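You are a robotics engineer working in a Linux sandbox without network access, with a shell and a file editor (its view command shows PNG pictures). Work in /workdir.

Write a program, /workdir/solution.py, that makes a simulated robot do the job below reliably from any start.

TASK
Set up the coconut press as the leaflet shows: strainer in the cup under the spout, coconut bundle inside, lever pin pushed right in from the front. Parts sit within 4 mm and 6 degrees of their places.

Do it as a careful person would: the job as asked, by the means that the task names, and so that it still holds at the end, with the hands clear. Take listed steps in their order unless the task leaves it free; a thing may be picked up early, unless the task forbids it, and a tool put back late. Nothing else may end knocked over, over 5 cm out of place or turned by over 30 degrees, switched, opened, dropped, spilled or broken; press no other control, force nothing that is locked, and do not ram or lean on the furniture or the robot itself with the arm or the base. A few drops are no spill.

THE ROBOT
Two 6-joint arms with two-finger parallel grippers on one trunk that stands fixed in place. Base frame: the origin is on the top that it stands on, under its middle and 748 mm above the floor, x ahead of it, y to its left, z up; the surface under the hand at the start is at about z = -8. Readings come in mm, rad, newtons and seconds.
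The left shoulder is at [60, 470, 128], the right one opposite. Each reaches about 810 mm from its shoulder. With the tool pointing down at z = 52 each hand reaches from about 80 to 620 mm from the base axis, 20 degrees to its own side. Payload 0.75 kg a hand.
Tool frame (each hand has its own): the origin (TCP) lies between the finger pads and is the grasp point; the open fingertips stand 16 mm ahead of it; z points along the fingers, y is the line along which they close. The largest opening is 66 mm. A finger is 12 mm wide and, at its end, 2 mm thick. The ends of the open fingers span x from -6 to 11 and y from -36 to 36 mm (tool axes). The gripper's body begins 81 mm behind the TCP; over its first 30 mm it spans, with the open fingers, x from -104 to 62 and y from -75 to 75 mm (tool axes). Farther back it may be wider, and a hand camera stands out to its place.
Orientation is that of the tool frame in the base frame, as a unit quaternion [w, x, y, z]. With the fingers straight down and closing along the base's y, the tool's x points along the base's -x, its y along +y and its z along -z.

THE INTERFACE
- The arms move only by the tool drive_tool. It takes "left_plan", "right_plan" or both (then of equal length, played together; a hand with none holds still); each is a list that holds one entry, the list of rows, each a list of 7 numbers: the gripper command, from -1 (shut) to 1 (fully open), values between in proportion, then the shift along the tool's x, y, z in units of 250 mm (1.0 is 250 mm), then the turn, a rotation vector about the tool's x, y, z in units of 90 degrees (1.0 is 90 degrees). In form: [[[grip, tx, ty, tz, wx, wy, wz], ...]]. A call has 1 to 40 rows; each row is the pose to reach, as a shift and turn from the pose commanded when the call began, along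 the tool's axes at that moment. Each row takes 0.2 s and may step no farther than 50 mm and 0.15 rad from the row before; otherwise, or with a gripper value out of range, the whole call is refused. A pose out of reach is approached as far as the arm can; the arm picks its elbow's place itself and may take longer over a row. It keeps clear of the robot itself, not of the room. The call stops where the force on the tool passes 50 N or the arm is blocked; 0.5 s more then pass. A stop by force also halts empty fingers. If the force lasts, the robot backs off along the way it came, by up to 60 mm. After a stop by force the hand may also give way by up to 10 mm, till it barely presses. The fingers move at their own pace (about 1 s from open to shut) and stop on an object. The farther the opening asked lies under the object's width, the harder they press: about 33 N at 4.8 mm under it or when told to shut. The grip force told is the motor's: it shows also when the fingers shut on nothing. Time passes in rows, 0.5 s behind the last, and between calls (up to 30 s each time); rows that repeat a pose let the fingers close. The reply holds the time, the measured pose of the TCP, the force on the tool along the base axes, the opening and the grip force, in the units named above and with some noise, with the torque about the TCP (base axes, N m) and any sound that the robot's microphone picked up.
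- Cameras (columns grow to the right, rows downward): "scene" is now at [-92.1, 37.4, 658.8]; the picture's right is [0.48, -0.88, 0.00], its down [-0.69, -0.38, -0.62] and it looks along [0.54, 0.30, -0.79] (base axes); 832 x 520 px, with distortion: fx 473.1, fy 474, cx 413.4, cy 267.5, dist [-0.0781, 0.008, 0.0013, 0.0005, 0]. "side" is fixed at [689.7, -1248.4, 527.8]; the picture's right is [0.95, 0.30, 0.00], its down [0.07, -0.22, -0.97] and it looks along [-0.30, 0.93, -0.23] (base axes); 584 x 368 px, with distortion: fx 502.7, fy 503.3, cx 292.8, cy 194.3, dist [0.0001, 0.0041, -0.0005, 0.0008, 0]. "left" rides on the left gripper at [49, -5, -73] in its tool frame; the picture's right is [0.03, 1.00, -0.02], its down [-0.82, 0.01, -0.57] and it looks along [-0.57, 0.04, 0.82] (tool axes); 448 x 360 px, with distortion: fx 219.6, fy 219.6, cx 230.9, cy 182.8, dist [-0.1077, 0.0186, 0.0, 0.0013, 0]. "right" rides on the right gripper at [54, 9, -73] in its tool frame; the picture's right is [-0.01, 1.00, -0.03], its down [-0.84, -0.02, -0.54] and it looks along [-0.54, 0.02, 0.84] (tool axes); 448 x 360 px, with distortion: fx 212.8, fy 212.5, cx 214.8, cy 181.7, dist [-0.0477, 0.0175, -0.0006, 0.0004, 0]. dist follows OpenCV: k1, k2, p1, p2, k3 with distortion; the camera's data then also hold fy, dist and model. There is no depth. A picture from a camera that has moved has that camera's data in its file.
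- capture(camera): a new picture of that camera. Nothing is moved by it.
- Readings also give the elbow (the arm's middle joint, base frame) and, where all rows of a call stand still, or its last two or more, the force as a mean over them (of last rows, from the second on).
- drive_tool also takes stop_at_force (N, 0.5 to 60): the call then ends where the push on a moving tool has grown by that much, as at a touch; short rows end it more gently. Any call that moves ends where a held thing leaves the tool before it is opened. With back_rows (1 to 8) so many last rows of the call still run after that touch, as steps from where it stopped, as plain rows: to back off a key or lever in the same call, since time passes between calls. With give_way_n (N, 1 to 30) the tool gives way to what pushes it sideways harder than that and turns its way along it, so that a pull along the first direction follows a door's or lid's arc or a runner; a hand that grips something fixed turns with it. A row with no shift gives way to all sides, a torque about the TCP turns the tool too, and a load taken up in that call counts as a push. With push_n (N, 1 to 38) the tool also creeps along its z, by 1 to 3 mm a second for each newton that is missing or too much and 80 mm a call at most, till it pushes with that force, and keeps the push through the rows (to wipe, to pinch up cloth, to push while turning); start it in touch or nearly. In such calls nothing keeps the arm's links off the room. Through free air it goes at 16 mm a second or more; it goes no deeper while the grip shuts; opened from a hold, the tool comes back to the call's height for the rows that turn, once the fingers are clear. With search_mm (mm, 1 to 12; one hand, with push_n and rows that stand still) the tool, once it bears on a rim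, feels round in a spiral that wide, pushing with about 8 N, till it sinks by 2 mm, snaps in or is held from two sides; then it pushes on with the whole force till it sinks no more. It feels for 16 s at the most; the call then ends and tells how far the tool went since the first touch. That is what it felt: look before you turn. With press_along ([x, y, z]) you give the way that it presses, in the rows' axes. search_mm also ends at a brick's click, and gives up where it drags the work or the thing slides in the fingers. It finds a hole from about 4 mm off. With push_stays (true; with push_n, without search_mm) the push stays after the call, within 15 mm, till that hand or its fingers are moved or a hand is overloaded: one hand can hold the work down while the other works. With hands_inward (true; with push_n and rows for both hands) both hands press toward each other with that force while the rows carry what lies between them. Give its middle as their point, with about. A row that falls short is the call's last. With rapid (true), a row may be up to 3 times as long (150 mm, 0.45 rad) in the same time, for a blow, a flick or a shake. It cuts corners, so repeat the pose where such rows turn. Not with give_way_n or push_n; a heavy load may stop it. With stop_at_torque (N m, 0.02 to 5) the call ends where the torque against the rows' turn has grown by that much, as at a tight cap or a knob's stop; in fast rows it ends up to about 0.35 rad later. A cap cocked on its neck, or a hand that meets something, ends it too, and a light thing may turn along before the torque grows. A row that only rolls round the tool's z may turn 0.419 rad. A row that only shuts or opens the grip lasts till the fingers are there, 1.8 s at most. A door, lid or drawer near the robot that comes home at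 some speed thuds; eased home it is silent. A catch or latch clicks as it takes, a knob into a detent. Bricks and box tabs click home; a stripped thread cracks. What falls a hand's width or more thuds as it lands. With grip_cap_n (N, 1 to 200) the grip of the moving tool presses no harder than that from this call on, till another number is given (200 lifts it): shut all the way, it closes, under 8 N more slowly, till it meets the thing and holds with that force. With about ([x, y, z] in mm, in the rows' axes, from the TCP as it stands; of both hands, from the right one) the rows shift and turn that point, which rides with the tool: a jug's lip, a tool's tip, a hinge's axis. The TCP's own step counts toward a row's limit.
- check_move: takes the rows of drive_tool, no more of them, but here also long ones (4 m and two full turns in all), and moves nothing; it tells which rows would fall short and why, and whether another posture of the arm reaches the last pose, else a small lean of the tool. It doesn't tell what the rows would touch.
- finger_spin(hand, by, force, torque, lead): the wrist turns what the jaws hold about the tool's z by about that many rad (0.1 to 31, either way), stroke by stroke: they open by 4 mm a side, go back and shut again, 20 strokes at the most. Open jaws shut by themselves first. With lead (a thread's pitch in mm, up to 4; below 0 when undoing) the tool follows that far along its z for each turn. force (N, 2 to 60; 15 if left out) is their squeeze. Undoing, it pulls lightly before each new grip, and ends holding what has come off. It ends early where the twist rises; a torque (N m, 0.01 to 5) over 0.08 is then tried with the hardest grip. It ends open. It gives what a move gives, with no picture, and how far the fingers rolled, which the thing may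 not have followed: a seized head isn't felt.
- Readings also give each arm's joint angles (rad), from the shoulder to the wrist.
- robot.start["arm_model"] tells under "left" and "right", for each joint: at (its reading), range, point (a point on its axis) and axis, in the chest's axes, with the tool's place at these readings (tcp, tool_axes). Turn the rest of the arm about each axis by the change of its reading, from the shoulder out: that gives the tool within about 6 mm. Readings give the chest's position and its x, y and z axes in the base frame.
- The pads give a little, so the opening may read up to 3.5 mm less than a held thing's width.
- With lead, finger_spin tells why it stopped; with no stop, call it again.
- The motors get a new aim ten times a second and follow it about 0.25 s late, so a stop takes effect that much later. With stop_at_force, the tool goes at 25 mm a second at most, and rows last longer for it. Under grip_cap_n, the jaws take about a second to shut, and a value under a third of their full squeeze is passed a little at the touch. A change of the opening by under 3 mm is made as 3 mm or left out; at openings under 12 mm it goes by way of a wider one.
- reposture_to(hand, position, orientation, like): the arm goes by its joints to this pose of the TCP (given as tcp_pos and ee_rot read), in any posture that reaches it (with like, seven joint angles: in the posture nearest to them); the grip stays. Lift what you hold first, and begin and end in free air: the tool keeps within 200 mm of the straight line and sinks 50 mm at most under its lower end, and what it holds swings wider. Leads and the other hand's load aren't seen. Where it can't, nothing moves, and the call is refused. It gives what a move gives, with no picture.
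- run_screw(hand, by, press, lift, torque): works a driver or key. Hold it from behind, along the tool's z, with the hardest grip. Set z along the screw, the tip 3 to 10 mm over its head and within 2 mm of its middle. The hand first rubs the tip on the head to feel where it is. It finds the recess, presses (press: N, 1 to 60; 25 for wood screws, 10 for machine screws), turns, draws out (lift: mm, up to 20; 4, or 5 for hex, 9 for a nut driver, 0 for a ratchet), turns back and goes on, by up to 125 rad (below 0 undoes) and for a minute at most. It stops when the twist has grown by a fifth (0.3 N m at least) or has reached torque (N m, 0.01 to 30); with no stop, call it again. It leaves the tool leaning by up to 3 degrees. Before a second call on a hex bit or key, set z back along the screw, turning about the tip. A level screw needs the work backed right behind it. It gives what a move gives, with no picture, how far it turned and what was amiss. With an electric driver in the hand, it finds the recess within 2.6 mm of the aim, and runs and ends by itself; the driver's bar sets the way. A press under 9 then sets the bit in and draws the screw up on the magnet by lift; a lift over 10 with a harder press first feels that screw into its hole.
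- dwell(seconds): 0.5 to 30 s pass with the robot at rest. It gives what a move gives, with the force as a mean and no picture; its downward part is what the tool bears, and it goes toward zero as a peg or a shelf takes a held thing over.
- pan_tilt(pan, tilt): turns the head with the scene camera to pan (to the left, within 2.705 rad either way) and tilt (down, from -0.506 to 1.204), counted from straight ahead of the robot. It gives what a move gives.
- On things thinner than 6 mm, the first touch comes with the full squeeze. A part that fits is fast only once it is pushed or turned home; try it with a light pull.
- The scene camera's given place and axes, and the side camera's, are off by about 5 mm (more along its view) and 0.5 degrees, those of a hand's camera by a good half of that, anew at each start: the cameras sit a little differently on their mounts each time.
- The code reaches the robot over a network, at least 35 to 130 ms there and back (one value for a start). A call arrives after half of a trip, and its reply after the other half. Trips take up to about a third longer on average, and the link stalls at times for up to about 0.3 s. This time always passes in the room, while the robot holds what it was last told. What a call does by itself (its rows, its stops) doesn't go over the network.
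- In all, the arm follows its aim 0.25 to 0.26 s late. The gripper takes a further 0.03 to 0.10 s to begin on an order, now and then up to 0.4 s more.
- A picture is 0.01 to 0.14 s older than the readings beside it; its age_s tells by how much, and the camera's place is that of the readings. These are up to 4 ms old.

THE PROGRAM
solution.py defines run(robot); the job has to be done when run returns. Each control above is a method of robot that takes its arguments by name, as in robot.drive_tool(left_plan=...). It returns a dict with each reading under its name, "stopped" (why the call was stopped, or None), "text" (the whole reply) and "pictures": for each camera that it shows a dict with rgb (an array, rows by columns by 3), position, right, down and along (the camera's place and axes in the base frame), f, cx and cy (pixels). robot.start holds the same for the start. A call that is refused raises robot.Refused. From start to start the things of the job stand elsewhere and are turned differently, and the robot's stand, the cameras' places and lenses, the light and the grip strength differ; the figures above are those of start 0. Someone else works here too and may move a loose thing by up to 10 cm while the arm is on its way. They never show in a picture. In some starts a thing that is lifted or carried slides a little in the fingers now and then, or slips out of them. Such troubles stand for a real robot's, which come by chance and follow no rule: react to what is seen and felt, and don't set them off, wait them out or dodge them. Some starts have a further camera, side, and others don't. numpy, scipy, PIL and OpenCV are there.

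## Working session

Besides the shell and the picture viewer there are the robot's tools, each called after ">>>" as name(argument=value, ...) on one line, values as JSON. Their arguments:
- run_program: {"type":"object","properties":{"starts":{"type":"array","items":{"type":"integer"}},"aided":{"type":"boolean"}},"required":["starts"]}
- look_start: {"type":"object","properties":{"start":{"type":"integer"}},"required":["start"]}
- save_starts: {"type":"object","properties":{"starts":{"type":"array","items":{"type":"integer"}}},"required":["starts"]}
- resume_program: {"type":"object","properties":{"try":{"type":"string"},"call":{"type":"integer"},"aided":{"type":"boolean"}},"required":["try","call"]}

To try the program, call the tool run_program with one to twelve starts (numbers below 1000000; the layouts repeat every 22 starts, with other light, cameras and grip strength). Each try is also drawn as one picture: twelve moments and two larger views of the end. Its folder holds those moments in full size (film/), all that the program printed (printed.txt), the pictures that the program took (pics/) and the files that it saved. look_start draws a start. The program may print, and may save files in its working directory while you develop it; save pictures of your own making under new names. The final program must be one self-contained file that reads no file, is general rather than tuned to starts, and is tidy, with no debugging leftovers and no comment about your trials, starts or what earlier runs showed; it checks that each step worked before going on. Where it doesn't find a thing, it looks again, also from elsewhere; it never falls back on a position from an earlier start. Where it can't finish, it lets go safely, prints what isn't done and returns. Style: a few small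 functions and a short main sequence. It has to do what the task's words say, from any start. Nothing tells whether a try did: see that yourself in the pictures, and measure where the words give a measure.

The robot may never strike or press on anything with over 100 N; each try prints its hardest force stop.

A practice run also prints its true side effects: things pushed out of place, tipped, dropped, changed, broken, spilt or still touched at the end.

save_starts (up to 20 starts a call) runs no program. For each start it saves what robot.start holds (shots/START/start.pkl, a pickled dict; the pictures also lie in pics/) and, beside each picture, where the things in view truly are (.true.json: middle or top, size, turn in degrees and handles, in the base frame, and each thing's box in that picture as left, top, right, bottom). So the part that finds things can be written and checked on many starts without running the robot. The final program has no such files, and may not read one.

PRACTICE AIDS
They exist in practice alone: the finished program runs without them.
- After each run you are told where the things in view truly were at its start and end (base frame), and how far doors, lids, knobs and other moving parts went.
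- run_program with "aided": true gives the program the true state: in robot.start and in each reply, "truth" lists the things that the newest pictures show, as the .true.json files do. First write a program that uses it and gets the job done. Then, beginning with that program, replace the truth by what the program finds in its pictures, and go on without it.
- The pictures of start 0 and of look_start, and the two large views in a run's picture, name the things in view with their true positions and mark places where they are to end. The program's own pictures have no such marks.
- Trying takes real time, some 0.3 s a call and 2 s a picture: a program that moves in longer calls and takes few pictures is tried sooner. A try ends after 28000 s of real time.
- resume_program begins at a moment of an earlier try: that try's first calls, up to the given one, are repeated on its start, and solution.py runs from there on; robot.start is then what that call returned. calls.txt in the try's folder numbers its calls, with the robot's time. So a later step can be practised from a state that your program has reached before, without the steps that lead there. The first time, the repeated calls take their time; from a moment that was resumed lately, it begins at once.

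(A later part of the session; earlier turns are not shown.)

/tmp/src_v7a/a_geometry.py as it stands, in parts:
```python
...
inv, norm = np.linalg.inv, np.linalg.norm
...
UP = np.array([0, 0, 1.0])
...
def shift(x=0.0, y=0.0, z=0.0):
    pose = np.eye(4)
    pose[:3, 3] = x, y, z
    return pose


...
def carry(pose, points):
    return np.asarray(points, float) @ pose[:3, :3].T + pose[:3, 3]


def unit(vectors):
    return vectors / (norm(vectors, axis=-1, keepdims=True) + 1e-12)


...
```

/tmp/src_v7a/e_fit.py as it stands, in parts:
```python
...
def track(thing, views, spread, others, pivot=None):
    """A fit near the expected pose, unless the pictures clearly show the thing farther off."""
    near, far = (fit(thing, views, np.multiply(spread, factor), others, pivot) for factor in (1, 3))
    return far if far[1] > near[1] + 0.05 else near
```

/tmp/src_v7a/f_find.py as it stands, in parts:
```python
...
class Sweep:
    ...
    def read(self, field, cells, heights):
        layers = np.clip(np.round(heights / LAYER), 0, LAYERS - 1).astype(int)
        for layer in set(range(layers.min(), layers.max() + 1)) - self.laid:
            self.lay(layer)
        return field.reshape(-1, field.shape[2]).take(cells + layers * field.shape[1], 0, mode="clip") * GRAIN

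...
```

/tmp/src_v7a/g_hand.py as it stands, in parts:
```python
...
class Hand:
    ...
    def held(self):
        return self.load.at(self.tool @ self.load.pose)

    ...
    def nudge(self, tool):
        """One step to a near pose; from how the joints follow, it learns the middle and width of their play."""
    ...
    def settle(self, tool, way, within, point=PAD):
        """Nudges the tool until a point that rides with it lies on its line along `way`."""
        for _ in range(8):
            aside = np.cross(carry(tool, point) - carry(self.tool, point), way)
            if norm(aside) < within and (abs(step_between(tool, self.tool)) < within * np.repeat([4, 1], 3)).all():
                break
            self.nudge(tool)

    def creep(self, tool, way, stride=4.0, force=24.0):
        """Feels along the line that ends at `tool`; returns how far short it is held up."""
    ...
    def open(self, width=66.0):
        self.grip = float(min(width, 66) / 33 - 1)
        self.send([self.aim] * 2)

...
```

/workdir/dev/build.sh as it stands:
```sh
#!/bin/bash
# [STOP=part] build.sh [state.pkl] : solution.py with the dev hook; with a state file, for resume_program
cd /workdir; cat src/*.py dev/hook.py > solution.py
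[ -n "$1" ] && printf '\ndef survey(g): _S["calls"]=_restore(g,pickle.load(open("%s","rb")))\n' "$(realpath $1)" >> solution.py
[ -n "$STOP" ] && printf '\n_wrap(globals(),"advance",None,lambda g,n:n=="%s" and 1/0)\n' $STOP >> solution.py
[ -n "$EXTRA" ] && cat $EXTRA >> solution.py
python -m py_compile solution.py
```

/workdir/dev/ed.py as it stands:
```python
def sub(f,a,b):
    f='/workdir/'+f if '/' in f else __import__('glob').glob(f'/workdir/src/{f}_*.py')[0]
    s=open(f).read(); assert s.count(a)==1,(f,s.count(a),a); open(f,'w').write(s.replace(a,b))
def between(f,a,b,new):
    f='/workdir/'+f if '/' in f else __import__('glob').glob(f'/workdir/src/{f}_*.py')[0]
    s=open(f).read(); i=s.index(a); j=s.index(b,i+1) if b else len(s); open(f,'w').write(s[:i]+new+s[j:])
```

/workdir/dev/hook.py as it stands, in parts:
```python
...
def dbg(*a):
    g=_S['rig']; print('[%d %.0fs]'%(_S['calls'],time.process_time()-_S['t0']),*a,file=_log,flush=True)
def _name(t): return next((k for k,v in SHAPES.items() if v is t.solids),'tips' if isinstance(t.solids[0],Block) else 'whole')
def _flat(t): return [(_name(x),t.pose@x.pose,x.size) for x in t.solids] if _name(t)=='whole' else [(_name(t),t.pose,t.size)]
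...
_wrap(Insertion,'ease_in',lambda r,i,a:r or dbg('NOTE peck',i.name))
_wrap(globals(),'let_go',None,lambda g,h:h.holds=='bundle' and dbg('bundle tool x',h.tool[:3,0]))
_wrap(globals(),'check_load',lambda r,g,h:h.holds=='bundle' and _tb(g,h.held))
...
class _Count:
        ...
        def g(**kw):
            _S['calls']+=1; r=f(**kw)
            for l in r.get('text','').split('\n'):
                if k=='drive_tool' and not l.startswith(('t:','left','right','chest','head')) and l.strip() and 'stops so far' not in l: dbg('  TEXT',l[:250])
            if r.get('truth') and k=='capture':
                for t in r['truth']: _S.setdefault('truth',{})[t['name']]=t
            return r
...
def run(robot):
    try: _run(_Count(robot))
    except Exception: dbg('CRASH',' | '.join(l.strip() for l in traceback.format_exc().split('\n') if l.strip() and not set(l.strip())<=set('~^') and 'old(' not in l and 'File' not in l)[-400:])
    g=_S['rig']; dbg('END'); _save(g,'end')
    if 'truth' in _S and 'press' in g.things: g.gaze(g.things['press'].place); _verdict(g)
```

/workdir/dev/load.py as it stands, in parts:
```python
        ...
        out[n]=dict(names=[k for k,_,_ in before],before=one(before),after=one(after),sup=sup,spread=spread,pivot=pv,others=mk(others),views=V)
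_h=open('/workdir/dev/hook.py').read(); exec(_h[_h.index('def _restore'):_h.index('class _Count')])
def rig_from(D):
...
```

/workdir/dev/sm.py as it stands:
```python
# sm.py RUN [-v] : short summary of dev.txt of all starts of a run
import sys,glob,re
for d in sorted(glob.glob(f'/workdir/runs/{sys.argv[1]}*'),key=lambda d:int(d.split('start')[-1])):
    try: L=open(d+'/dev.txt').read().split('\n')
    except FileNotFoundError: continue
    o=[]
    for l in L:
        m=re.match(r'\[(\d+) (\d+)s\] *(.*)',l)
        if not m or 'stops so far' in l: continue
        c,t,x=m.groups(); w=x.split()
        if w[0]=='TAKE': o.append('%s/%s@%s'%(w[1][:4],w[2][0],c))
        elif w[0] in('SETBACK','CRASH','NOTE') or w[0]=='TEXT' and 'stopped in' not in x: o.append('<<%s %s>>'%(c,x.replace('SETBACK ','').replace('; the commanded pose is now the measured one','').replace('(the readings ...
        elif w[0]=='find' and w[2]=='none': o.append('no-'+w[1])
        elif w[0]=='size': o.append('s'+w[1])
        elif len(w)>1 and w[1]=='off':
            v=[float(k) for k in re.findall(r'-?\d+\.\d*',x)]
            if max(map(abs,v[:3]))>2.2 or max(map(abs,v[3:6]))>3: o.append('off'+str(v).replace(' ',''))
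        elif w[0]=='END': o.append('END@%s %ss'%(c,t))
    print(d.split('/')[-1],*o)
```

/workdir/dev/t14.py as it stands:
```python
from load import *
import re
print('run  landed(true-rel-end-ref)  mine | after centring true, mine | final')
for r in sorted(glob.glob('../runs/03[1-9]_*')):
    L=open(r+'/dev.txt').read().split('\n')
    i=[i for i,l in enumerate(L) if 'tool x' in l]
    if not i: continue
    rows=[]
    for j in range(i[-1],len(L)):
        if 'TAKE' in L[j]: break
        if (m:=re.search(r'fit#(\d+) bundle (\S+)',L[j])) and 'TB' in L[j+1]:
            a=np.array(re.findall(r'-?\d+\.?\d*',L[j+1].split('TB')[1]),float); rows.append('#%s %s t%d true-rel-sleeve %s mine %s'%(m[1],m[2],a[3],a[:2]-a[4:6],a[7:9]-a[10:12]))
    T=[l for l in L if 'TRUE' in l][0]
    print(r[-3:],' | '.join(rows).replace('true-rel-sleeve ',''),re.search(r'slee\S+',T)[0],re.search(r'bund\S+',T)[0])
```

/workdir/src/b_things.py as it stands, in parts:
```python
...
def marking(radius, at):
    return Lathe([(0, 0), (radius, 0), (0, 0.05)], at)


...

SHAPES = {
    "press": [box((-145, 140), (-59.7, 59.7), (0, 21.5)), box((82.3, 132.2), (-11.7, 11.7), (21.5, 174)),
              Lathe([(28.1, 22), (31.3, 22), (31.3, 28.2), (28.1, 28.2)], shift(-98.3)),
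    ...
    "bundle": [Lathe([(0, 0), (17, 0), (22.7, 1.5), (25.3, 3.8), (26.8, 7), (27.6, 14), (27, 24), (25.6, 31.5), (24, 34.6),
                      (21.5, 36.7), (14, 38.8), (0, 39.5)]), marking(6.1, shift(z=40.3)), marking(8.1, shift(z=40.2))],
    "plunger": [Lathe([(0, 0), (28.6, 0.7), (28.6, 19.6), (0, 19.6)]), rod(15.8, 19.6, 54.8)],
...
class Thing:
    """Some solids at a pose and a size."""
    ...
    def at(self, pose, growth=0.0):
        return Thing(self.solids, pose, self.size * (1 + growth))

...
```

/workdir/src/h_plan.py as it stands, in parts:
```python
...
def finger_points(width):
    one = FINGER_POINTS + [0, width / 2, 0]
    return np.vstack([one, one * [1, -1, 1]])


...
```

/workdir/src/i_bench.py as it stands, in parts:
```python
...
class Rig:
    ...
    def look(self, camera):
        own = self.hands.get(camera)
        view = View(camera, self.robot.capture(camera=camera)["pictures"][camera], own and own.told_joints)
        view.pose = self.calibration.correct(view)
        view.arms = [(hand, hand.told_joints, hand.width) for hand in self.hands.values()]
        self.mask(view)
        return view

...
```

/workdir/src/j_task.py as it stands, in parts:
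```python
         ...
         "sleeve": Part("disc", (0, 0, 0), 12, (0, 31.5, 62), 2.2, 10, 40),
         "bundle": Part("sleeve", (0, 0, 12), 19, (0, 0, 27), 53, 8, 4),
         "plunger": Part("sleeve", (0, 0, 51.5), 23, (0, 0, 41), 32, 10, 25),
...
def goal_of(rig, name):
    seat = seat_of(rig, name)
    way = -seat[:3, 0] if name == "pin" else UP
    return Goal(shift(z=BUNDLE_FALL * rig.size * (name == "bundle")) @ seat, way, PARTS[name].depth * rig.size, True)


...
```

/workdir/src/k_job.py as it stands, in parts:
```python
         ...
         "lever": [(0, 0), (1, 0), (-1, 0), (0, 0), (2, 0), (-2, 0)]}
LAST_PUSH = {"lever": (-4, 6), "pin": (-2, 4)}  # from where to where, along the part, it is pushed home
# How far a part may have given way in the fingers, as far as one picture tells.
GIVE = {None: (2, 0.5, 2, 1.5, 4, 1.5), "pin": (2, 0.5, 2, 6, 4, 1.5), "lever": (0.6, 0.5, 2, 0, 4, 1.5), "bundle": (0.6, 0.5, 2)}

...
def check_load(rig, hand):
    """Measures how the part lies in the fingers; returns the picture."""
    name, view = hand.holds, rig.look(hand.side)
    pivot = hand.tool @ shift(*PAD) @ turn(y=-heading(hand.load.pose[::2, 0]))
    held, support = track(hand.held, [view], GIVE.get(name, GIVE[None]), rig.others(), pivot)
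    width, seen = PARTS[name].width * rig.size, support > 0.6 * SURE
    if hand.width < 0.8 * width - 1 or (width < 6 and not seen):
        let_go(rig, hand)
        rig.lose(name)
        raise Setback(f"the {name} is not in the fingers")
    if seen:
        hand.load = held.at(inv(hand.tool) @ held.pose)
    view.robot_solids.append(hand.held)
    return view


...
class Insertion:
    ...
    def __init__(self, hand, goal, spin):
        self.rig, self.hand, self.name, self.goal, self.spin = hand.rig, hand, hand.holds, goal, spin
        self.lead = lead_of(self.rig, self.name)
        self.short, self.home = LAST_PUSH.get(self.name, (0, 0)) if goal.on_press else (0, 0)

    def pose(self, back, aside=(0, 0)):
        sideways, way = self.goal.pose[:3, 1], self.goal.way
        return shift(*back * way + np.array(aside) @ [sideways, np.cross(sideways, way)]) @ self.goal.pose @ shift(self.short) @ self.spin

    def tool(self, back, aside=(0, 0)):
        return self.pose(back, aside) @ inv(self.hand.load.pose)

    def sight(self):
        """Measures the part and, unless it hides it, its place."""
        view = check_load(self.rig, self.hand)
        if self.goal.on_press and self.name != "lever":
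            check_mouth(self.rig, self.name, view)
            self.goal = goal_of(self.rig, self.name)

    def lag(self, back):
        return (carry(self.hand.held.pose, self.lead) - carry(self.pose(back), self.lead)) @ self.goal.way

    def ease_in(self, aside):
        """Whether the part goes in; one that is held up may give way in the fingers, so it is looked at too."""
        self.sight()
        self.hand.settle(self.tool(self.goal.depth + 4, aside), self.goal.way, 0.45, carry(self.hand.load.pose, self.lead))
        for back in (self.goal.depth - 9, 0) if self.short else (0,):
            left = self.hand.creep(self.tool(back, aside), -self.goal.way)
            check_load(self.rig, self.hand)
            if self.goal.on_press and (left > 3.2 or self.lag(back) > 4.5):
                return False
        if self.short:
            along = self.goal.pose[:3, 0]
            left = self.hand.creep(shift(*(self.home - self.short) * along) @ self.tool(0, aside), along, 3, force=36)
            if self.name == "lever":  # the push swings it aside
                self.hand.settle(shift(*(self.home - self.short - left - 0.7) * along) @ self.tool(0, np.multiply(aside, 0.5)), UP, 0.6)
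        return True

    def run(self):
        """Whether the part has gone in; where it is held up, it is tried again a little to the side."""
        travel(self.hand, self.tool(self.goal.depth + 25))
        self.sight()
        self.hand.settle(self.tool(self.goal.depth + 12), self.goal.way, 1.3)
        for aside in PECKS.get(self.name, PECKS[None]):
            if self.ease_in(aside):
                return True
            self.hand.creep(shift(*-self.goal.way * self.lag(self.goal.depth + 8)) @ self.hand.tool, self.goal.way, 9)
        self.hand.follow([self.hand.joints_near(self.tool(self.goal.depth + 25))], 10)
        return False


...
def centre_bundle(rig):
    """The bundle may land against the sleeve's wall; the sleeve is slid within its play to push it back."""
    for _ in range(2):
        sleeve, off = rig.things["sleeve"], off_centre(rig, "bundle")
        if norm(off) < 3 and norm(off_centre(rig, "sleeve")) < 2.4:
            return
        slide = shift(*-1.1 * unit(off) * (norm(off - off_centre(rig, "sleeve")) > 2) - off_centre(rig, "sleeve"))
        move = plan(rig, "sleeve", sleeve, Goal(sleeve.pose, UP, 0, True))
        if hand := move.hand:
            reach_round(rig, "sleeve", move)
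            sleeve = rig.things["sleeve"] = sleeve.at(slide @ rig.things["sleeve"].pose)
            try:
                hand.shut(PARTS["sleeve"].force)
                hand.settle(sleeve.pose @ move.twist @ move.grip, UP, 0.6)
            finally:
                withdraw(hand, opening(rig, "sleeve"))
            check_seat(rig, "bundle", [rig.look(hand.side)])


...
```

```bash
cd /workdir/dev; cat ed.py; python - <<'E'
from ed import *
sub('b','marking(6.1, shift(z=40.3)), marking(8.1, shift(z=40.2))','*BUNDLE_TIE')
sub('b','SHAPES = {\n','BUNDLE_TIE = [marking(6, shift(z=40.3)), marking(8, shift(z=40.2))]\nSHAPES = {\n')
sub('k','"bundle": (0.6, 0.5, 2)}','"bundle": (1.5, 1, 2)}')
sub('k','''    """Measures how the part lies in the fingers; returns the picture."""
    name, view = hand.holds, rig.look(hand.side)
''','''    """Measures how the part lies in the fingers, the squashed bundle by its tie; returns the picture."""
    name, view = hand.holds, rig.look(hand.side)
    firm = Thing(BUNDLE_TIE, hand.held.pose, rig.size) if name == "bundle" else hand.held
''')
sub('k','track(hand.held, [view], GIVE','track(firm, [view], GIVE')
sub('k','hand.load = held.at(inv(hand.tool) @ held.pose)','hand.load = hand.load.at(inv(hand.tool) @ held.pose)')
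sub('k','''            self.goal = goal_of(self.rig, self.name)
''','''            self.goal = goal_of(self.rig, self.name)
        if self.goal.on_press and self.name == "bundle":  # fingers that open inside the sleeve would lift it
            tips = carry(self.tool(0), finger_points(self.hand.width))
            rise = self.rig.things["sleeve"].hull[:, 2].max() + 4 - tips[:, 2].min()
            self.goal = self.goal._replace(pose=shift(z=rise) @ self.goal.pose, depth=self.goal.depth - rise)
''')
sub('j','(0, 0, 27), 53, 8, 4)','(0, 0, 27), 53, 5, 4)')
sub('k','LAST_PUSH = {"lever": (-4, 6), "pin": (-2, 4)}  # from where to where, along the part, it is pushed home','LAST_PUSH = {"lever": (-4, 6, 3), "pin": (-2, 8, 8)}  # it is pushed home along itself: from, to, stride')
sub('k','self.short, self.home = LAST_PUSH.get(self.name, (0, 0)) if goal.on_press else (0, 0)','self.short, self.home, self.stride = LAST_PUSH[self.name] if goal.on_press and self.name in LAST_PUSH else (0, 0, 0)')
between('k','''        if self.short:
            along =''','''    def run(self):''','''        if self.short:
            self.push_home(aside)
        return True

    def push_home(self, aside):
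        """Pushes the part against its stop and eases off; the lever, which that swings aside, is set straight."""
        along, stroke = self.goal.pose[:3, 0], self.home - self.short
        left = self.hand.creep(shift(*stroke * along) @ self.tool(0, aside), along, self.stride, force=36)
        if self.name == "lever":
            self.hand.settle(shift(*(stroke - left - 0.7) * along) @ self.tool(0, np.multiply(aside, 0.5)), UP, 0.6)
        else:
            self.hand.nudge(shift(*2 * along) @ self.hand.tool)

''')
sub('k','if norm(off) < 3 and','if norm(off) < 2.7 and')
sub('k','*-1.1 * unit(off)','*-1.4 * unit(off)')
E
grep -n "def push_home" -B6 -A14 ../src/k_job.py
python - <<'E'
s=open('/workdir/dev/hook.py').read()
s=s.replace("def _name(t): return next(","def _name(t): return 'bundle' if t.solids is BUNDLE_TIE else next(")
s=s.replace("dbg('bundle tool x',h.tool[:3,0])","dbg('bundle tool x',h.tool[:3,0],'tips over rim %.1f'%(carry(h.tool,finger_points(h.width))[:,2].min()-g.things['sleeve'].hull[:,2].max()))")
open('/workdir/dev/hook.py','w').write(s)
E
cd /workdir; dev/build.sh
```

```text
def sub(f,a,b):
    f='/workdir/'+f if '/' in f else __import__('glob').glob(f'/workdir/src/{f}_*.py')[0]
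    s=open(f).read(); assert s.count(a)==1,(f,s.count(a),a); open(f,'w').write(s.replace(a,b))
def between(f,a,b,new):
    f='/workdir/'+f if '/' in f else __import__('glob').glob(f'/workdir/src/{f}_*.py')[0]
    s=open(f).read(); i=s.index(a); j=s.index(b,i+1) if b else len(s); open(f,'w').write(s[:i]+new+s[j:])
134-            if self.goal.on_press and (left > 3.2 or self.lag(back) > 4.5):
135-                return False
136-        if self.short:
137-            self.push_home(aside)
138-        return True
139-
140:    def push_home(self, aside):
141-        """Pushes the part against its stop and eases off; the lever, which that swings aside, is set straight."""
142-        along, stroke = self.goal.pose[:3, 0], self.home - self.short
143-        left = self.hand.creep(shift(*stroke * along) @ self.tool(0, aside), along, self.stride, force=36)
144-        if self.name == "lever":
145-            self.hand.settle(shift(*(stroke - left - 0.7) * along) @ self.tool(0, np.multiply(aside, 0.5)), UP, 0.6)
146-        else:
147-            self.hand.nudge(shift(*2 * along) @ self.hand.tool)
148-
149-    def run(self):
150-        """Whether the part has gone in; where it is held up, it is tried again a little to the side."""
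151-        travel(self.hand, self.tool(self.goal.depth + 25))
152-        self.sight()
153-        self.hand.settle(self.tool(self.goal.depth + 12), self.goal.way, 1.3)
154-        for aside in PECKS.get(self.name, PECKS[None]):
```

>>> run_program(starts=[190,191,192,193,194,195,196,197], aided=true)

```text
start 190: the program ran to its end; ended at 747 s after 511 calls; force stops 0; side effects: none; picture: runs/034_start190/film.png
truly, at the start (base frame, mm): milk cup middle [254.0, 299.0, 16.0], turned 130.0 degrees; milk strainer middle [132.0, 341.0, 5.0], turned -95.0 degrees; spouted pan middle [318.0, 384.0, 4.0], turned -107.0 degrees; drain disc middle [431.0, 250.0, -1.0], turned 44.0 degrees; pierced sleeve middle [465.0, 136.0, 28.0], turned 22.0 degrees; coconut bundle middle [234.0, -102.0, 12.0], turned -32.0 degrees; plunger middle [437.0, 476.0, 19.0], turned -145.0 degrees; press lever middle [198.0, 134.0, 7.0], turned -80.0 degrees; pivot pin middle [490.0, -53.0, 3.0], turned -60.0 degrees; washing-up liquid middle [207.0, -302.0, 95.0], turned 68.0 degrees; powder drawer middle [293.0, -382.0, 17.0], turned -106.0 degrees; spacer middle [321.0, -293.0, 9.0], turned -84.0 degrees; spacer middle [274.0, -275.0, 9.0], turned -78.0 degrees; clamp plate middle [508.0, -472.0, 9.0], turned -76.0 degrees; plate rest middle [508.0, -472.0, -1.0], turned -76.0 degrees; wing nut middle [420.0, -251.0, 5.0], turned -82.0 degrees
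truly, at the end (base frame, mm): milk cup middle [337.0, 221.0, 36.0], turned 152.0 degrees; milk strainer middle [338.0, 221.0, 58.0], turned 93.0 degrees; spouted pan middle [345.0, 150.0, 89.0], turned -84.0 degrees; drain disc middle [347.0, 130.0, 88.0], turned 26.0 degrees; pierced sleeve middle [347.0, 130.0, 117.0], turned -58.0 degrees; coconut bundle middle [347.0, 132.0, 112.0], turned 23.0 degrees; plunger middle [346.0, 130.0, 156.0], turned 162.0 degrees; press lever middle [346.0, 152.0, 194.0], turned -83.0 degrees; pivot pin middle [351.0, 39.0, 194.0], turned -82.0 degrees; washing-up liquid middle [207.0, -302.0, 95.0], turned 68.0 degrees; powder drawer middle [293.0, -382.0, 17.0], turned -106.0 degrees; drip plate middle [372.0, 676.0, 2.0], turned -86.0 degrees; woven tray middle [129.0, 709.0, 6.0], turned -83.0 degrees; coffee cup middle [310.0, 813.0, 28.0], turned -109.0 degrees; spacer middle [321.0, -293.0, 9.0], turned -84.0 degrees; spacer middle [274.0, -275.0, 9.0], turned -78.0 degrees
Setback: the pan is not where it should be

start 191: the program ran to its end; ended at 664 s after 479 calls; force stops 0; side effects: none; picture: runs/034_start191/film.png
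truly, at the start (base frame, mm): milk cup middle [192.0, 339.0, 17.0], turned -90.0 degrees; milk strainer middle [51.0, 291.0, 5.0], turned -84.0 degrees; spouted pan middle [289.0, 450.0, 4.0], turned -92.0 degrees; drain disc middle [393.0, 278.0, -1.0], turned -91.0 degrees; pierced sleeve middle [427.0, 463.0, 31.0], turned 161.0 degrees; coconut bundle middle [317.0, -158.0, 13.0], turned -52.0 degrees; plunger middle [211.0, -68.0, 21.0], turned 102.0 degrees; press lever middle [158.0, 145.0, 7.0], turned -87.0 degrees; pivot pin middle [421.0, -38.0, 3.0], turned -70.0 degrees; powder drawer middle [251.0, -393.0, 17.0], turned -55.0 degrees; copper hopper middle [394.0, -344.0, 22.0], turned -126.0 degrees; clamp plate middle [461.0, -515.0, 9.0], turned -87.0 degrees; plate rest middle [461.0, -515.0, -1.0], turned -87.0 degrees; wing nut middle [260.0, -279.0, 4.0], turned -90.0 degrees; spacer middle [219.0, -244.0, 6.0], turned -83.0 degrees; spacer middle [172.0, -263.0, 6.0], turned -49.0 degrees
truly, at the end (base frame, mm): milk cup middle [296.0, 227.0, 39.0], turned -101.0 degrees; milk strainer middle [296.0, 227.0, 64.0], turned -66.0 degrees; spouted pan middle [300.0, 149.0, 97.0], turned -87.0 degrees; drain disc middle [300.0, 127.0, 96.0], turned -135.0 degrees; pierced sleeve middle [300.0, 126.0, 128.0], turned 46.0 degrees; coconut bundle middle [303.0, 128.0, 122.0], turned -69.0 degrees; plunger middle [300.0, 125.0, 170.0], turned 75.0 degrees; press lever middle [300.0, 150.0, 212.0], turned -87.0 degrees; pivot pin middle [300.0, 27.0, 212.0], turned -87.0 degrees; powder drawer middle [251.0, -393.0, 17.0], turned -55.0 degrees; drip plate middle [352.0, 723.0, 0.0], turned -50.0 degrees; coffee cup middle [308.0, 816.0, 25.0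], turned -119.0 degrees; woven tray middle [109.0, 734.0, 6.0], turned -97.0 degrees; copper hopper middle [394.0, -344.0, 22.0], turned -126.0 degrees; clamp plate middle [461.0, -515.0, 9.0], turned -87.0 degrees; plate rest middle [461.0, -515.0, -1.0], turned -87.0 degrees

start 192: the program ran to its end; ended at 723 s after 463 calls; force stops 0; side effects: none; picture: runs/034_start192/film.png
truly, at the start (base frame, mm): milk cup middle [266.0, 388.0, 14.0], turned -152.0 degrees; milk strainer middle [297.0, 485.0, 2.0], turned -125.0 degrees; spouted pan middle [419.0, 456.0, 2.0], turned -106.0 degrees; drain disc middle [459.0, 279.0, -3.0], turned -167.0 degrees; pierced sleeve middle [429.0, -139.0, 26.0], turned 67.0 degrees; coconut bundle middle [194.0, -48.0, 10.0], turned -94.0 degrees; plunger middle [601.0, 484.0, 17.0], turned 52.0 degrees; press lever middle [195.0, 178.0, 4.0], turned -100.0 degrees; pivot pin middle [428.0, -34.0, 0.0], turned -91.0 degrees; clamp plate middle [380.0, -518.0, 8.0], turned -100.0 degrees; washing-up liquid middle [487.0, 665.0, 92.0], turned -169.0 degrees; plate rest middle [380.0, -518.0, -2.0], turned -100.0 degrees; picture leaflet middle [560.0, -532.0, 127.0], turned -95.0 degrees; copper hopper middle [415.0, -308.0, 19.0], turned -118.0 degrees; powder drawer middle [181.0, -299.0, 13.0], turned -125.0 degrees; drip plate middle [390.0, 705.0, -1.0], turned -42.0 degrees
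truly, at the end (base frame, mm): milk cup middle [344.0, 261.0, 34.0], turned 113.0 degrees; milk strainer middle [344.0, 261.0, 57.0], turned -175.0 degrees; spouted pan middle [338.0, 190.0, 88.0], turned -94.0 degrees; drain disc middle [337.0, 169.0, 87.0], turned -66.0 degrees; pierced sleeve middle [337.0, 169.0, 116.0], turned 50.0 degrees; coconut bundle middle [337.0, 169.0, 111.0], turned -144.0 degrees; plunger middle [337.0, 169.0, 156.0], turned -86.0 degrees; press lever middle [337.0, 191.0, 194.0], turned -94.0 degrees; pivot pin middle [322.0, 78.0, 194.0], turned -95.0 degrees; clamp plate middle [380.0, -518.0, 8.0], turned -100.0 degrees; plate rest middle [380.0, -518.0, -2.0], turned -100.0 degrees; washing-up liquid middle [487.0, 665.0, 92.0], turned -169.0 degrees; woven tray middle [224.0, 799.0, 4.0], turned -108.0 degrees; drip plate middle [390.0, 705.0, -1.0], turned -42.0 degrees; picture leaflet middle [560.0, -532.0, 127.0], turned -95.0 degrees; powder drawer middle [181.0, -299.0, 13.0], turned -125.0 degrees
Setback: the sleeve is not where it should be

start 193: the program ran to its end; ended at 804 s after 521 calls; force stops 0; side effects: none; picture: runs/034_start193/film.png
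truly, at the start (base frame, mm): milk cup middle [292.0, 367.0, 20.0], turned -86.0 degrees; milk strainer middle [236.0, 478.0, 8.0], turned 119.0 degrees; spouted pan middle [69.0, 262.0, 7.0], turned -95.0 degrees; drain disc middle [431.0, 99.0, 3.0], turned 176.0 degrees; pierced sleeve middle [374.0, 524.0, 34.0], turned -87.0 degrees; coconut bundle middle [131.0, -34.0, 16.0], turned -82.0 degrees; plunger middle [386.0, -69.0, 24.0], turned -2.0 degrees; press lever middle [215.0, 182.0, 10.0], turned -89.0 degrees; pivot pin middle [340.0, -8.0, 6.0], turned -84.0 degrees; powder drawer middle [271.0, -322.0, 18.0], turned -68.0 degrees; washing-up liquid middle [142.0, -252.0, 97.0], turned 29.0 degrees; clamp plate middle [496.0, -511.0, 13.0], turned -89.0 degrees; plate rest middle [496.0, -511.0, 3.0], turned -89.0 degrees; picture leaflet middle [591.0, 229.0, 134.0], turned -85.0 degrees; copper hopper middle [447.0, -245.0, 27.0], turned -81.0 degrees; wing nut middle [336.0, -232.0, 7.0], turned -68.0 degrees
truly, at the end (base frame, mm): milk cup middle [313.0, 259.0, 42.0], turned -171.0 degrees; milk strainer middle [314.0, 259.0, 66.0], turned 110.0 degrees; spouted pan middle [321.0, 183.0, 98.0], turned -86.0 degrees; drain disc middle [322.0, 163.0, 97.0], turned -26.0 degrees; pierced sleeve middle [321.0, 163.0, 128.0], turned -157.0 degrees; coconut bundle middle [322.0, 163.0, 123.0], turned -132.0 degrees; plunger middle [322.0, 163.0, 170.0], turned -57.0 degrees; press lever middle [320.0, 186.0, 210.0], turned -85.0 degrees; pivot pin middle [324.0, 65.0, 211.0], turned -85.0 degrees; drip plate middle [360.0, 695.0, 4.0], turned -106.0 degrees; powder drawer middle [271.0, -322.0, 18.0], turned -68.0 degrees; woven tray middle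 [113.0, 759.0, 10.0], turned -80.0 degrees; coffee cup middle [288.0, 847.0, 29.0], turned -143.0 degrees; washing-up liquid middle [142.0, -252.0, 97.0], turned 29.0 degrees; clamp plate middle [496.0, -511.0, 13.0], turned -89.0 degrees; plate rest middle [496.0, -511.0, 3.0], turned -89.0 degrees
Setback: the sleeve can't be taken as it lies

start 194: the program ran to its end; ended at 737 s after 515 calls; force stops 0; side effects: none; picture: runs/034_start194/film.png
truly, at the start (base frame, mm): milk cup middle [138.0, 243.0, 17.0], turned -88.0 degrees; milk strainer middle [255.0, 472.0, 6.0], turned -80.0 degrees; spouted pan middle [419.0, 418.0, 5.0], turned 34.0 degrees; drain disc middle [454.0, 274.0, 0.0], turned -114.0 degrees; pierced sleeve middle [608.0, 429.0, 30.0], turned 19.0 degrees; coconut bundle middle [133.0, -9.0, 13.0], turned -5.0 degrees; plunger middle [309.0, -95.0, 21.0], turned -9.0 degrees; press lever middle [233.0, 143.0, 8.0], turned -94.0 degrees; pivot pin middle [352.0, -37.0, 3.0], turned -82.0 degrees; powder drawer middle [222.0, -326.0, 19.0], turned -36.0 degrees; clamp plate middle [429.0, -575.0, 10.0], turned -87.0 degrees; plate rest middle [429.0, -575.0, 0.0], turned -87.0 degrees; copper hopper middle [453.0, -312.0, 25.0], turned -108.0 degrees; wing nut middle [361.0, -284.0, 5.0], turned -141.0 degrees; picture leaflet middle [593.0, -555.0, 130.0], turned -93.0 degrees; wing nut middle [301.0, -242.0, 5.0], turned -100.0 degrees
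truly, at the end (base frame, mm): milk cup middle [349.0, 233.0, 38.0], turned 178.0 degrees; milk strainer middle [349.0, 233.0, 61.0], turned -128.0 degrees; spouted pan middle [345.0, 159.0, 93.0], turned -93.0 degrees; drain disc middle [344.0, 138.0, 92.0], turned -167.0 degrees; pierced sleeve middle [345.0, 137.0, 122.0], turned 33.0 degrees; coconut bundle middle [344.0, 140.0, 117.0], turned -51.0 degrees; plunger middle [345.0, 138.0, 162.0], turned -26.0 degrees; press lever middle [344.0, 160.0, 202.0], turned -92.0 degrees; pivot pin middle [333.0, 43.0, 202.0], turned -93.0 degrees; woven tray middle [227.0, 766.0, 6.0], turned -80.0 degrees; powder drawer middle [222.0, -326.0, 19.0], turned -36.0 degrees; clamp plate middle [429.0, -575.0, 10.0], turned -87.0 degrees; plate rest middle [429.0, -575.0, 0.0], turned -87.0 degrees; coffee cup middle [407.0, 825.0, 28.0], turned -40.0 degrees; drip plate middle [469.0, 671.0, 2.0], turned -53.0 degrees; wing nut middle [361.0, -284.0, 5.0], turned -141.0 degrees
Setback: the disc is not where it should be

start 195: the program ran to its end; ended at 672 s after 463 calls; force stops 0; side effects: none; picture: runs/034_start195/film.png
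truly, at the start (base frame, mm): milk cup middle [281.0, 287.0, 19.0], turned -73.0 degrees; milk strainer middle [120.0, 299.0, 7.0], turned -42.0 degrees; spouted pan middle [318.0, 435.0, 7.0], turned -79.0 degrees; drain disc middle [422.0, 293.0, 2.0], turned -11.0 degrees; pierced sleeve middle [422.0, 487.0, 31.0], turned -71.0 degrees; coconut bundle middle [355.0, -83.0, 15.0], turned 112.0 degrees; plunger middle [415.0, 9.0, 22.0], turned -175.0 degrees; press lever middle [183.0, 95.0, 9.0], turned -82.0 degrees; pivot pin middle [482.0, -77.0, 5.0], turned -86.0 degrees; powder drawer middle [251.0, -388.0, 19.0], turned -98.0 degrees; clamp plate middle [478.0, -522.0, 12.0], turned -87.0 degrees; copper hopper middle [486.0, -361.0, 25.0], turned -117.0 degrees; plate rest middle [478.0, -522.0, 2.0], turned -87.0 degrees; wing nut middle [321.0, -267.0, 7.0], turned -131.0 degrees; spacer middle [171.0, -285.0, 10.0], turned -143.0 degrees; wing nut middle [386.0, -258.0, 7.0], turned -130.0 degrees
truly, at the end (base frame, mm): milk cup middle [312.0, 211.0, 39.0], turned -69.0 degrees; milk strainer middle [313.0, 211.0, 61.0], turned 22.0 degrees; spouted pan middle [315.0, 140.0, 92.0], turned -85.0 degrees; drain disc middle [317.0, 119.0, 91.0], turned -95.0 degrees; pierced sleeve middle [317.0, 120.0, 120.0], turned -159.0 degrees; coconut bundle middle [316.0, 119.0, 115.0], turned 114.0 degrees; plunger middle [316.0, 121.0, 159.0], turned -119.0 degrees; press lever middle [316.0, 141.0, 198.0], turned -86.0 degrees; pivot pin middle [315.0, 28.0, 198.0], turned -86.0 degrees; powder drawer middle [251.0, -388.0, 19.0], turned -98.0 degrees; drip plate middle [381.0, 697.0, 4.0], turned -91.0 degrees; coffee cup middle [303.0, 818.0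, 28.0], turned -133.0 degrees; woven tray middle [120.0, 764.0, 9.0], turned -77.0 degrees; clamp plate middle [478.0, -522.0, 12.0], turned -87.0 degrees; plate rest middle [478.0, -522.0, 2.0], turned -87.0 degrees; spacer middle [171.0, -285.0, 10.0], turned -143.0 degrees

start 196: the program ran to its end; ended at 816 s after 551 calls; force stops 0; side effects: none; picture: runs/034_start196/film.png
truly, at the start (base frame, mm): milk cup middle [265.0, 339.0, 18.0], turned -84.0 degrees; milk strainer middle [220.0, 439.0, 6.0], turned 166.0 degrees; spouted pan middle [371.0, 391.0, 5.0], turned 91.0 degrees; drain disc middle [65.0, 238.0, 0.0], turned -61.0 degrees; pierced sleeve middle [141.0, 112.0, 32.0], turned 46.0 degrees; coconut bundle middle [313.0, -92.0, 14.0], turned -110.0 degrees; plunger middle [538.0, 472.0, 22.0], turned -114.0 degrees; press lever middle [249.0, 138.0, 8.0], turned -89.0 degrees; pivot pin middle [390.0, -134.0, 3.0], turned -62.0 degrees; copper hopper middle [404.0, -377.0, 24.0], turned -82.0 degrees; powder drawer middle [225.0, -350.0, 15.0], turned -133.0 degrees; clamp plate middle [423.0, -549.0, 9.0], turned -97.0 degrees; plate rest middle [423.0, -549.0, -1.0], turned -97.0 degrees; drip plate middle [448.0, 653.0, 1.0], turned -126.0 degrees; wing nut middle [347.0, -272.0, 5.0], turned -68.0 degrees; washing-up liquid middle [504.0, -259.0, 94.0], turned -120.0 degrees
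truly, at the end (base frame, mm): milk cup middle [351.0, 228.0, 41.0], turned 179.0 degrees; milk strainer middle [351.0, 227.0, 65.0], turned 118.0 degrees; spouted pan middle [348.0, 147.0, 99.0], turned -92.0 degrees; drain disc middle [348.0, 125.0, 98.0], turned -63.0 degrees; pierced sleeve middle [349.0, 125.0, 130.0], turned 50.0 degrees; coconut bundle middle [347.0, 127.0, 124.0], turned -143.0 degrees; plunger middle [349.0, 126.0, 173.0], turned -56.0 degrees; press lever middle [348.0, 150.0, 216.0], turned -92.0 degrees; pivot pin middle [336.0, 26.0, 216.0], turned -92.0 degrees; woven tray middle [222.0, 760.0, 6.0], turned -81.0 degrees; clamp plate middle [423.0, -549.0, 9.0], turned -97.0 degrees; copper hopper middle [404.0, -377.0, 24.0], turned -82.0 degrees; powder drawer middle [225.0, -350.0, 15.0], turned -133.0 degrees; plate rest middle [423.0, -549.0, -1.0], turned -97.0 degrees; drip plate middle [448.0, 653.0, 1.0], turned -126.0 degrees; coffee cup middle [398.0, 819.0, 26.0], turned -36.0 degrees

start 197: the program ran to its end; ended at 910 s after 642 calls; force stops 0; side effects: none; picture: runs/034_start197/film.png
truly, at the start (base frame, mm): milk cup middle [287.0, 327.0, 22.0], turned -91.0 degrees; milk strainer middle [191.0, 371.0, 11.0], turned -154.0 degrees; spouted pan middle [409.0, 335.0, 10.0], turned -72.0 degrees; drain disc middle [518.0, 478.0, 5.0], turned -148.0 degrees; pierced sleeve middle [557.0, -143.0, 34.0], turned -93.0 degrees; coconut bundle middle [133.0, 37.0, 18.0], turned -104.0 degrees; plunger middle [454.0, 139.0, 25.0], turned -107.0 degrees; press lever middle [215.0, 158.0, 13.0], turned -94.0 degrees; pivot pin middle [486.0, -26.0, 9.0], turned -101.0 degrees; powder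 drawer middle [294.0, -400.0, 22.0], turned -68.0 degrees; spacer middle [248.0, -321.0, 13.0], turned -60.0 degrees; clamp plate middle [451.0, -526.0, 15.0], turned -92.0 degrees; copper hopper middle [427.0, -321.0, 28.0], turned -81.0 degrees; plate rest middle [451.0, -526.0, 6.0], turned -92.0 degrees; spacer middle [263.0, -258.0, 13.0], turned -47.0 degrees; picture leaflet middle [604.0, -566.0, 123.0], turned -95.0 degrees
truly, at the end (base frame, mm): milk cup middle [357.0, 196.0, 42.0], turned 177.0 degrees; milk strainer middle [358.0, 195.0, 64.0], turned 175.0 degrees; spouted pan middle [354.0, 125.0, 95.0], turned -92.0 degrees; drain disc middle [354.0, 105.0, 94.0], turned 76.0 degrees; pierced sleeve middle [354.0, 104.0, 123.0], turned -66.0 degrees; coconut bundle middle [355.0, 107.0, 118.0], turned -147.0 degrees; plunger middle [353.0, 104.0, 162.0], turned -34.0 degrees; press lever middle [354.0, 126.0, 200.0], turned -91.0 degrees; pivot pin middle [345.0, 14.0, 200.0], turned -94.0 degrees; woven tray middle [214.0, 725.0, 12.0], turned -92.0 degrees; powder drawer middle [294.0, -400.0, 22.0], turned -68.0 degrees; clamp plate middle [451.0, -526.0, 15.0], turned -92.0 degrees; spacer middle [248.0, -321.0, 13.0], turned -60.0 degrees; drip plate middle [430.0, 645.0, 8.0], turned -68.0 degrees; plate rest middle [451.0, -526.0, 6.0], turned -92.0 degrees; coffee cup middle [397.0, 804.0, 35.0], turned -42.0 degrees
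Setback: the left arm was stopped: out of reach
Setback: the left arm was stopped: out of reach
```

```bash
cd /workdir; python dev/sm.py 034 | cut -c1-600; grep -h TRUE runs/034*/dev.txt; grep -h 'tips over' runs/034*/dev.txt | sed 's/.*rim//' | tr '\n' ' '; cd dev; python t14.py | tail -8 | cut -c1-150
```

```text
034_start190 no-bottle s0.922 cup/l@35 stra/l@70 stra/l@113 pan/l@147 <<150 pan is not where it should be>> pan/l@166 disc/l@199 slee/l@236 bund/l@278 off[-3.3,0.9,-0.5,0.0,0.0,-0.0] plun/l@342 leve/l@377 <<409 NOTE peck lever>> pin/r@445 END@509 118s <<511 NOTE OK worst 1.9 plunger>>
034_start191 s1.003 cup/l@35 stra/l@66 pan/l@106 disc/l@141 slee/l@178 <<216 NOTE peck sleeve>> off[-2.7,-1.3,-0.0,0.0,0.0,0.0] bund/l@235 off[-1.7,3.0,0.1,0.0,-0.0,-0.0] plun/l@302 leve/l@347 pin/r@412 END@477 116s <<479 NOTE OK worst 2.9 plunger>>
034_start192 no-bottle s0.934 cup/l@35 stra/l@71 pan/l@111 disc/l@147 slee/r@187 <<192 sleeve is not where it should be>> slee/l@208 bund/l@267 plun/l@304 leve/l@347 pin/r@399 END@461 124s <<463 NOTE OK worst 1.7 lever>>
034_start193 no-bottle s0.982 cup/l@35 stra/l@74 pan/l@113 disc/l@145 slee/l@184 bund/l@222 plun/l@293 <<332 sleeve can't be taken as it lies>> no-sleeve leve/l@348 leve/l@397 pin/r@451 END@519 173s <<521 NOTE OK worst 1.9 strainer>>
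034_start194 s0.953 cup/l@35 stra/l@70 pan/l@105 disc/l@147 <<156 disc is not where it should be>> disc/l@171 slee/l@202 bund/l@248 plun/l@328 leve/l@378 pin/l@431 <<468 NOTE peck pin>> END@513 124s <<515 NOTE OK worst 1.8 bundle>>
034_start195 no-bottle s0.924 cup/l@35 stra/l@69 pan/l@109 disc/l@149 slee/l@182 bund/r@223 bund/l@258 plun/l@302 leve/l@345 pin/r@400 END@461 113s <<463 NOTE OK worst 1.9 strainer>>
034_start196 s1.018 cup/l@36 stra/l@72 pan/l@117 disc/l@157 slee/l@200 <<226 NOTE peck sleeve>> bund/l@250 off[-2.4,-2.0,-0.3,0.0,-0.0,0.0] plun/l@340 leve/l@388 leve/l@431 pin/r@487 END@549 117s <<551 NOTE OK worst 2.0 sleeve>>
034_start197 no-bottle s0.921 cup/l@35 stra/l@74 <<84 left arm was stopped: out of reach>> stra/l@99 pan/l@132 disc/l@172 slee/r@205 slee/l@252 bund/l@293 off[-3.0,0.8,-0.4,-0.0,-0.0,0.0] plun/l@355 leve/l@395 <<426 NOTE peck lever>> <<434 NOTE peck lever>> <<446 NOTE peck lever>> <<451 left arm was stopped: out of reach>> leve/l@470 pin/r@534 pin/r@578 END@640 134s <<642 NOTE OK worst 2.0 plunger>>
[511 118s] TRUE cup(-0.3,0.8,-0.2) stra(-0.2,1.8,-0.3) pan(0.1,0.0,0.3 y-1) disc(0.8,-0.5,0.3) slee(0.8,-0.5,0.3) bund(-1.1,-0.2,0.4) plun(0.7,-1.5,1.0) leve(-0.7,1.2,-0.4 y-0) pin(-0.6,-0.3,-0.4 y1)
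[479 116s] TRUE cup(-0.6,0.1,-0.3) stra(-0.6,0.1,0.5) pan(-0.3,-0.1,0.3 y-0) disc(0.5,-1.3,0.3) slee(1.5,-1.4,0.6) bund(-0.3,1.7,0.1) plun(2.5,-1.4,0.6) leve(-0.1,-0.1,-0.5 y-0) pin(-0.6,1.3,-0.5 y-0)
[463 124s] TRUE cup(0.4,-0.5,-0.1) stra(0.4,-0.5,0.5) pan(-0.5,-0.4,0.7 y1) disc(0.9,0.3,0.6) slee(0.9,0.3,0.2) bund(0.9,0.3,0.3) plun(0.9,0.3,1.3) leve(-0.3,-1.5,-0.7 y1) pin(-0.8,0.6,-0.7 y-0)
[521 173s] TRUE cup(0.2,0.9,-0.0) stra(0.3,1.8,0.4) pan(0.7,0.9,-0.0 y-2) disc(0.0,-0.2,-0.0) slee(-0.1,-1.2,0.0) bund(0.0,-0.2,0.4) plun(0.0,-0.2,1.1) leve(-1.2,0.2,-1.0 y-1) pin(-0.8,-0.6,-0.0 y-1)
[515 124s] TRUE cup(-0.9,-0.2,-0.2) stra(-0.9,-0.2,-0.1) pan(-0.6,-0.7,0.4 y-0) disc(0.4,-0.7,0.3) slee(1.4,0.4,0.3) bund(-1.6,-0.8,0.5) plun(0.4,0.3,0.5) leve(-0.4,-1.7,-0.4 y1) pin(0.1,0.5,-0.4 y-0)
[463 113s] TRUE cup(0.1,0.8,-0.2) stra(0.2,1.8,-0.4) pan(-0.2,-0.6,0.2 y1) disc(1.5,0.0,0.1) slee(0.5,0.1,0.0) bund(1.4,-1.0,0.1) plun(-0.6,-0.8,0.5) leve(-0.0,0.4,0.0 y0) pin(-0.4,-0.3,0.0 y0)
[551 117s] TRUE cup(-1.4,-0.6,0.0) stra(-0.4,-0.5,-0.4) pan(1.0,-0.6,0.0 y0) disc(1.6,0.2,0.0) slee(1.6,1.2,-0.0) bund(-0.4,-0.9,-0.4) plun(0.6,1.2,0.5) leve(-0.8,-0.7,0.0 y0) pin(-1.1,-0.0,0.0 y0)
[642 134s] TRUE cup(-0.3,0.0,-0.2) stra(0.6,1.1,-0.3) pan(-0.3,-0.8,0.3 y-0) disc(0.3,-0.2,0.3) slee(1.3,-0.2,0.3) bund(-1.7,0.7,0.4) plun(1.4,-1.2,1.0) leve(-0.2,-0.8,-0.4 y1) pin(-0.7,0.9,-0.4 y-2)
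 3.8  3.3  1.7  4.6  3.1  -140.2  3.4  0.6  3.3 190 #88 0.47 t0 [1. 3.] mine [0.5 3.4] | #93 0.49 t0 [1. 3.] mine [0.1 2.4] slee(0.8,-0.5,0.3) bund(-1.1,-0.2,0.4)
191 #83 0.53 t0 [4. 2.] mine [2.9 1.9] | #88 0.46 t0 [3. 2.] mine [2.8 2.1] slee(1.5,-1.4,0.6) bund(-0.3,1.7,0.1)
192 #81 0.41 t0 [0. 0.] mine [-0.9  0.1] slee(0.9,0.3,0.2) bund(0.9,0.3,0.3)
193 #79 0.50 t0 [-1. -1.] mine [-0.3 -0.5] | #84 0.51 t0 [ 1. -1.] mine [ 0.1 -0.7] slee(-0.1,-1.2,0.0) bund(0.0,-0.2,0.4)
194 #82 0.44 t0 [1. 2.] mine [1.  1.7] | #87 0.50 t0 [0. 4.] mine [-0.7  3.8] | #92 0.51 t0 [-1.  3.] mine [-1.1  3.4] slee(1.4,0.4,0.3) bund(-1.6,-0.
195 #86 0.52 t0 [-1. -2.] mine [-1.3 -1.5] slee(0.5,0.1,0.0) bund(1.4,-1.0,0.1)
196 #83 0.46 t0 [-1.  2.] mine [-1.8  2.5] | #88 0.44 t0 [1. 2.] mine [-0.4  2.6] | #93 0.47 t0 [-2.  2.] mine [-2.3  1.7] slee(1.6,1.2,-0.0) bund(-0.
197 #89 0.53 t0 [1. 2.] mine [0.9 3. ] | #94 0.53 t0 [0. 3.] mine [0.3 2.6] slee(1.3,-0.2,0.3) bund(-1.7,0.7,0.4)
```

```bash
cd /workdir; grep -h 'find bottle' runs/03[1-4]*/dev.txt | sed 's/.*bottle//; s/yaw.*sup//' | tr '\n' ';'; echo; grep -B8 -A6 "can't be taken" runs/034_start193/dev.txt | cut -c1-130; grep -B4 'SETBACK' runs/034_start197/dev.txt | cut -c1-270
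```

```text
 [668.6 424.5  -0.8]  0.55 like 0.16; [524.9 594.   -0.5]  0.51 like 0.15; [ 654.9 -167.6   -3.5]  0.56 like 0.17; [ 576.3 -262.6   -7.6]  0.50 like 0.16; [ 171.5 -270.    -0.6]  0.56 like 0.10; [ 567.5 -247.9   -8.3]  0.58 like 0.16; [ 495.7 -215.4   -6.5]  0.59 like 0.09; [ 549.3 -238.3   -6.4]  0.55 like 0.17; [564.5 468.3  -4.7]  0.51 like 0.17; [688.8 479.2  -3.1]  0.52 like 0.22; [527.9 588.8   0.1]  0.50 like 0.15; [ 653.8 -166.2   -3. ]  0.53 like 0.15; [ 566.9 -244.9   -7.7]  0.58 like 0.15; [ 498.  -215.    -6.1]  0.56 like 0.21; [ 597.1 -172.2   -4.5]  0.47 like 0.20; [ 435.3 -270.2   -7.4]  0.57 like 0.08; [670.9 416.9  -1.8]  0.54 like 0.21; [ 579.8 -263.1   -8.3]  0.51 like 0.17; [ 634.9 -239.1   -5.3]  0.59 like 0.14; [ 169.4 -267.2   -0.2]  0.59 like 0.08; none; none; [552.  511.2  -4.6]  0.53 like 0.14; none; none; [ 620.3 -220.6   -5.7]  0.57 like 0.26; none; [ 500.7 -258.4   -3.6]  0.51 like 0.17; none;
[323 102s]   creep 0.5 -2,-0,-10 -8,-11,8 6,-3,-19 5,1,6 -8,-2,21 2,-1,-9 0,-10,5 F [ 1. -2.  4.]
[324 102s]   fit#94 plunger 0.65 [ 0.2 -0.  -0.1  0.2 -0.1 -0. ]
[329 102s]   creep -0.3 -6,5,-33 -1,-10,-21 3,0,-21 7,5,3 F [ 2. -1. -5.]
[332 103s]   fit#95 whole 0.56 [ 1.2  0.8 -0.1  0.   0.   0.2]
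[332 103s]   fit#96 sleeve 0.53 [-1.6 -0.6 -0.   0.  -0.  -0. ]
[332 103s]   fit#97 plunger 0.68 [-1.3  0.6 -0.4 -0.7  0.4 -0. ]
[332 103s]   fit#98 plunger 0.65 [ 0.1  0.3 -0.  -0.   0.  -0. ]
[332 103s] plunger off [ 1.3  1.5 -0.  -0.  -0.  -0.2]
[332 139s] SETBACK the sleeve can't be taken as it lies
[348 142s]   fit#99 whole 0.42 [-0.3 -0.8 -0.1 -0.   0.   0.4]
[348 143s] find sleeve none
[348 158s] find sleeve [319.  164.2  89.4] yaw -69 tilt 1 sup 0.49 like 0.25
[348 158s] truth {'centre': [321.0, 163.0, 128.0], 'yaw': -157.0, 'tilt': 0}
[348 158s] TAKE lever left effort 14.6 [220.   0.] tilt 18 [-69.   4. 130.  17.  31.   7.]
[351 159s]   fit#100 lever 0.52 [-0.7  0.5  2.  -0.   0.  -0.2]
[74 50s] TAKE strainer left effort 7.9 seat tilt 0 [-36. -22. 154.   0.  48. -36.]
[77 50s]   fit#14 strainer 0.82 [ 1.9  0.3  1.3 -0.  -0.  -0. ]
[80 50s]   settle 1 [-0.6 -0.  -0.5]
[81 51s]   fit#15 strainer 0.83 [ 0.1  0.2  0.2  0.  -0.   0. ]
[84 51s] SETBACK the left arm was stopped: out of reach
--
[446 105s]   fit#120 lever 0.67 [-0.   0.1 -0.1  0.  -6.7 -0.1]
[446 105s] NOTE peck lever
[448 105s]   creep -0.4 -4,2,-24 4,-4,4 F [ 4. -5.  1.]
[449 105s]   fit#121 lever 0.70 [-0.1  0.  -0.5 -0.  -0.3 -0. ]
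[451 105s] SETBACK the left arm was stopped: out of reach
```

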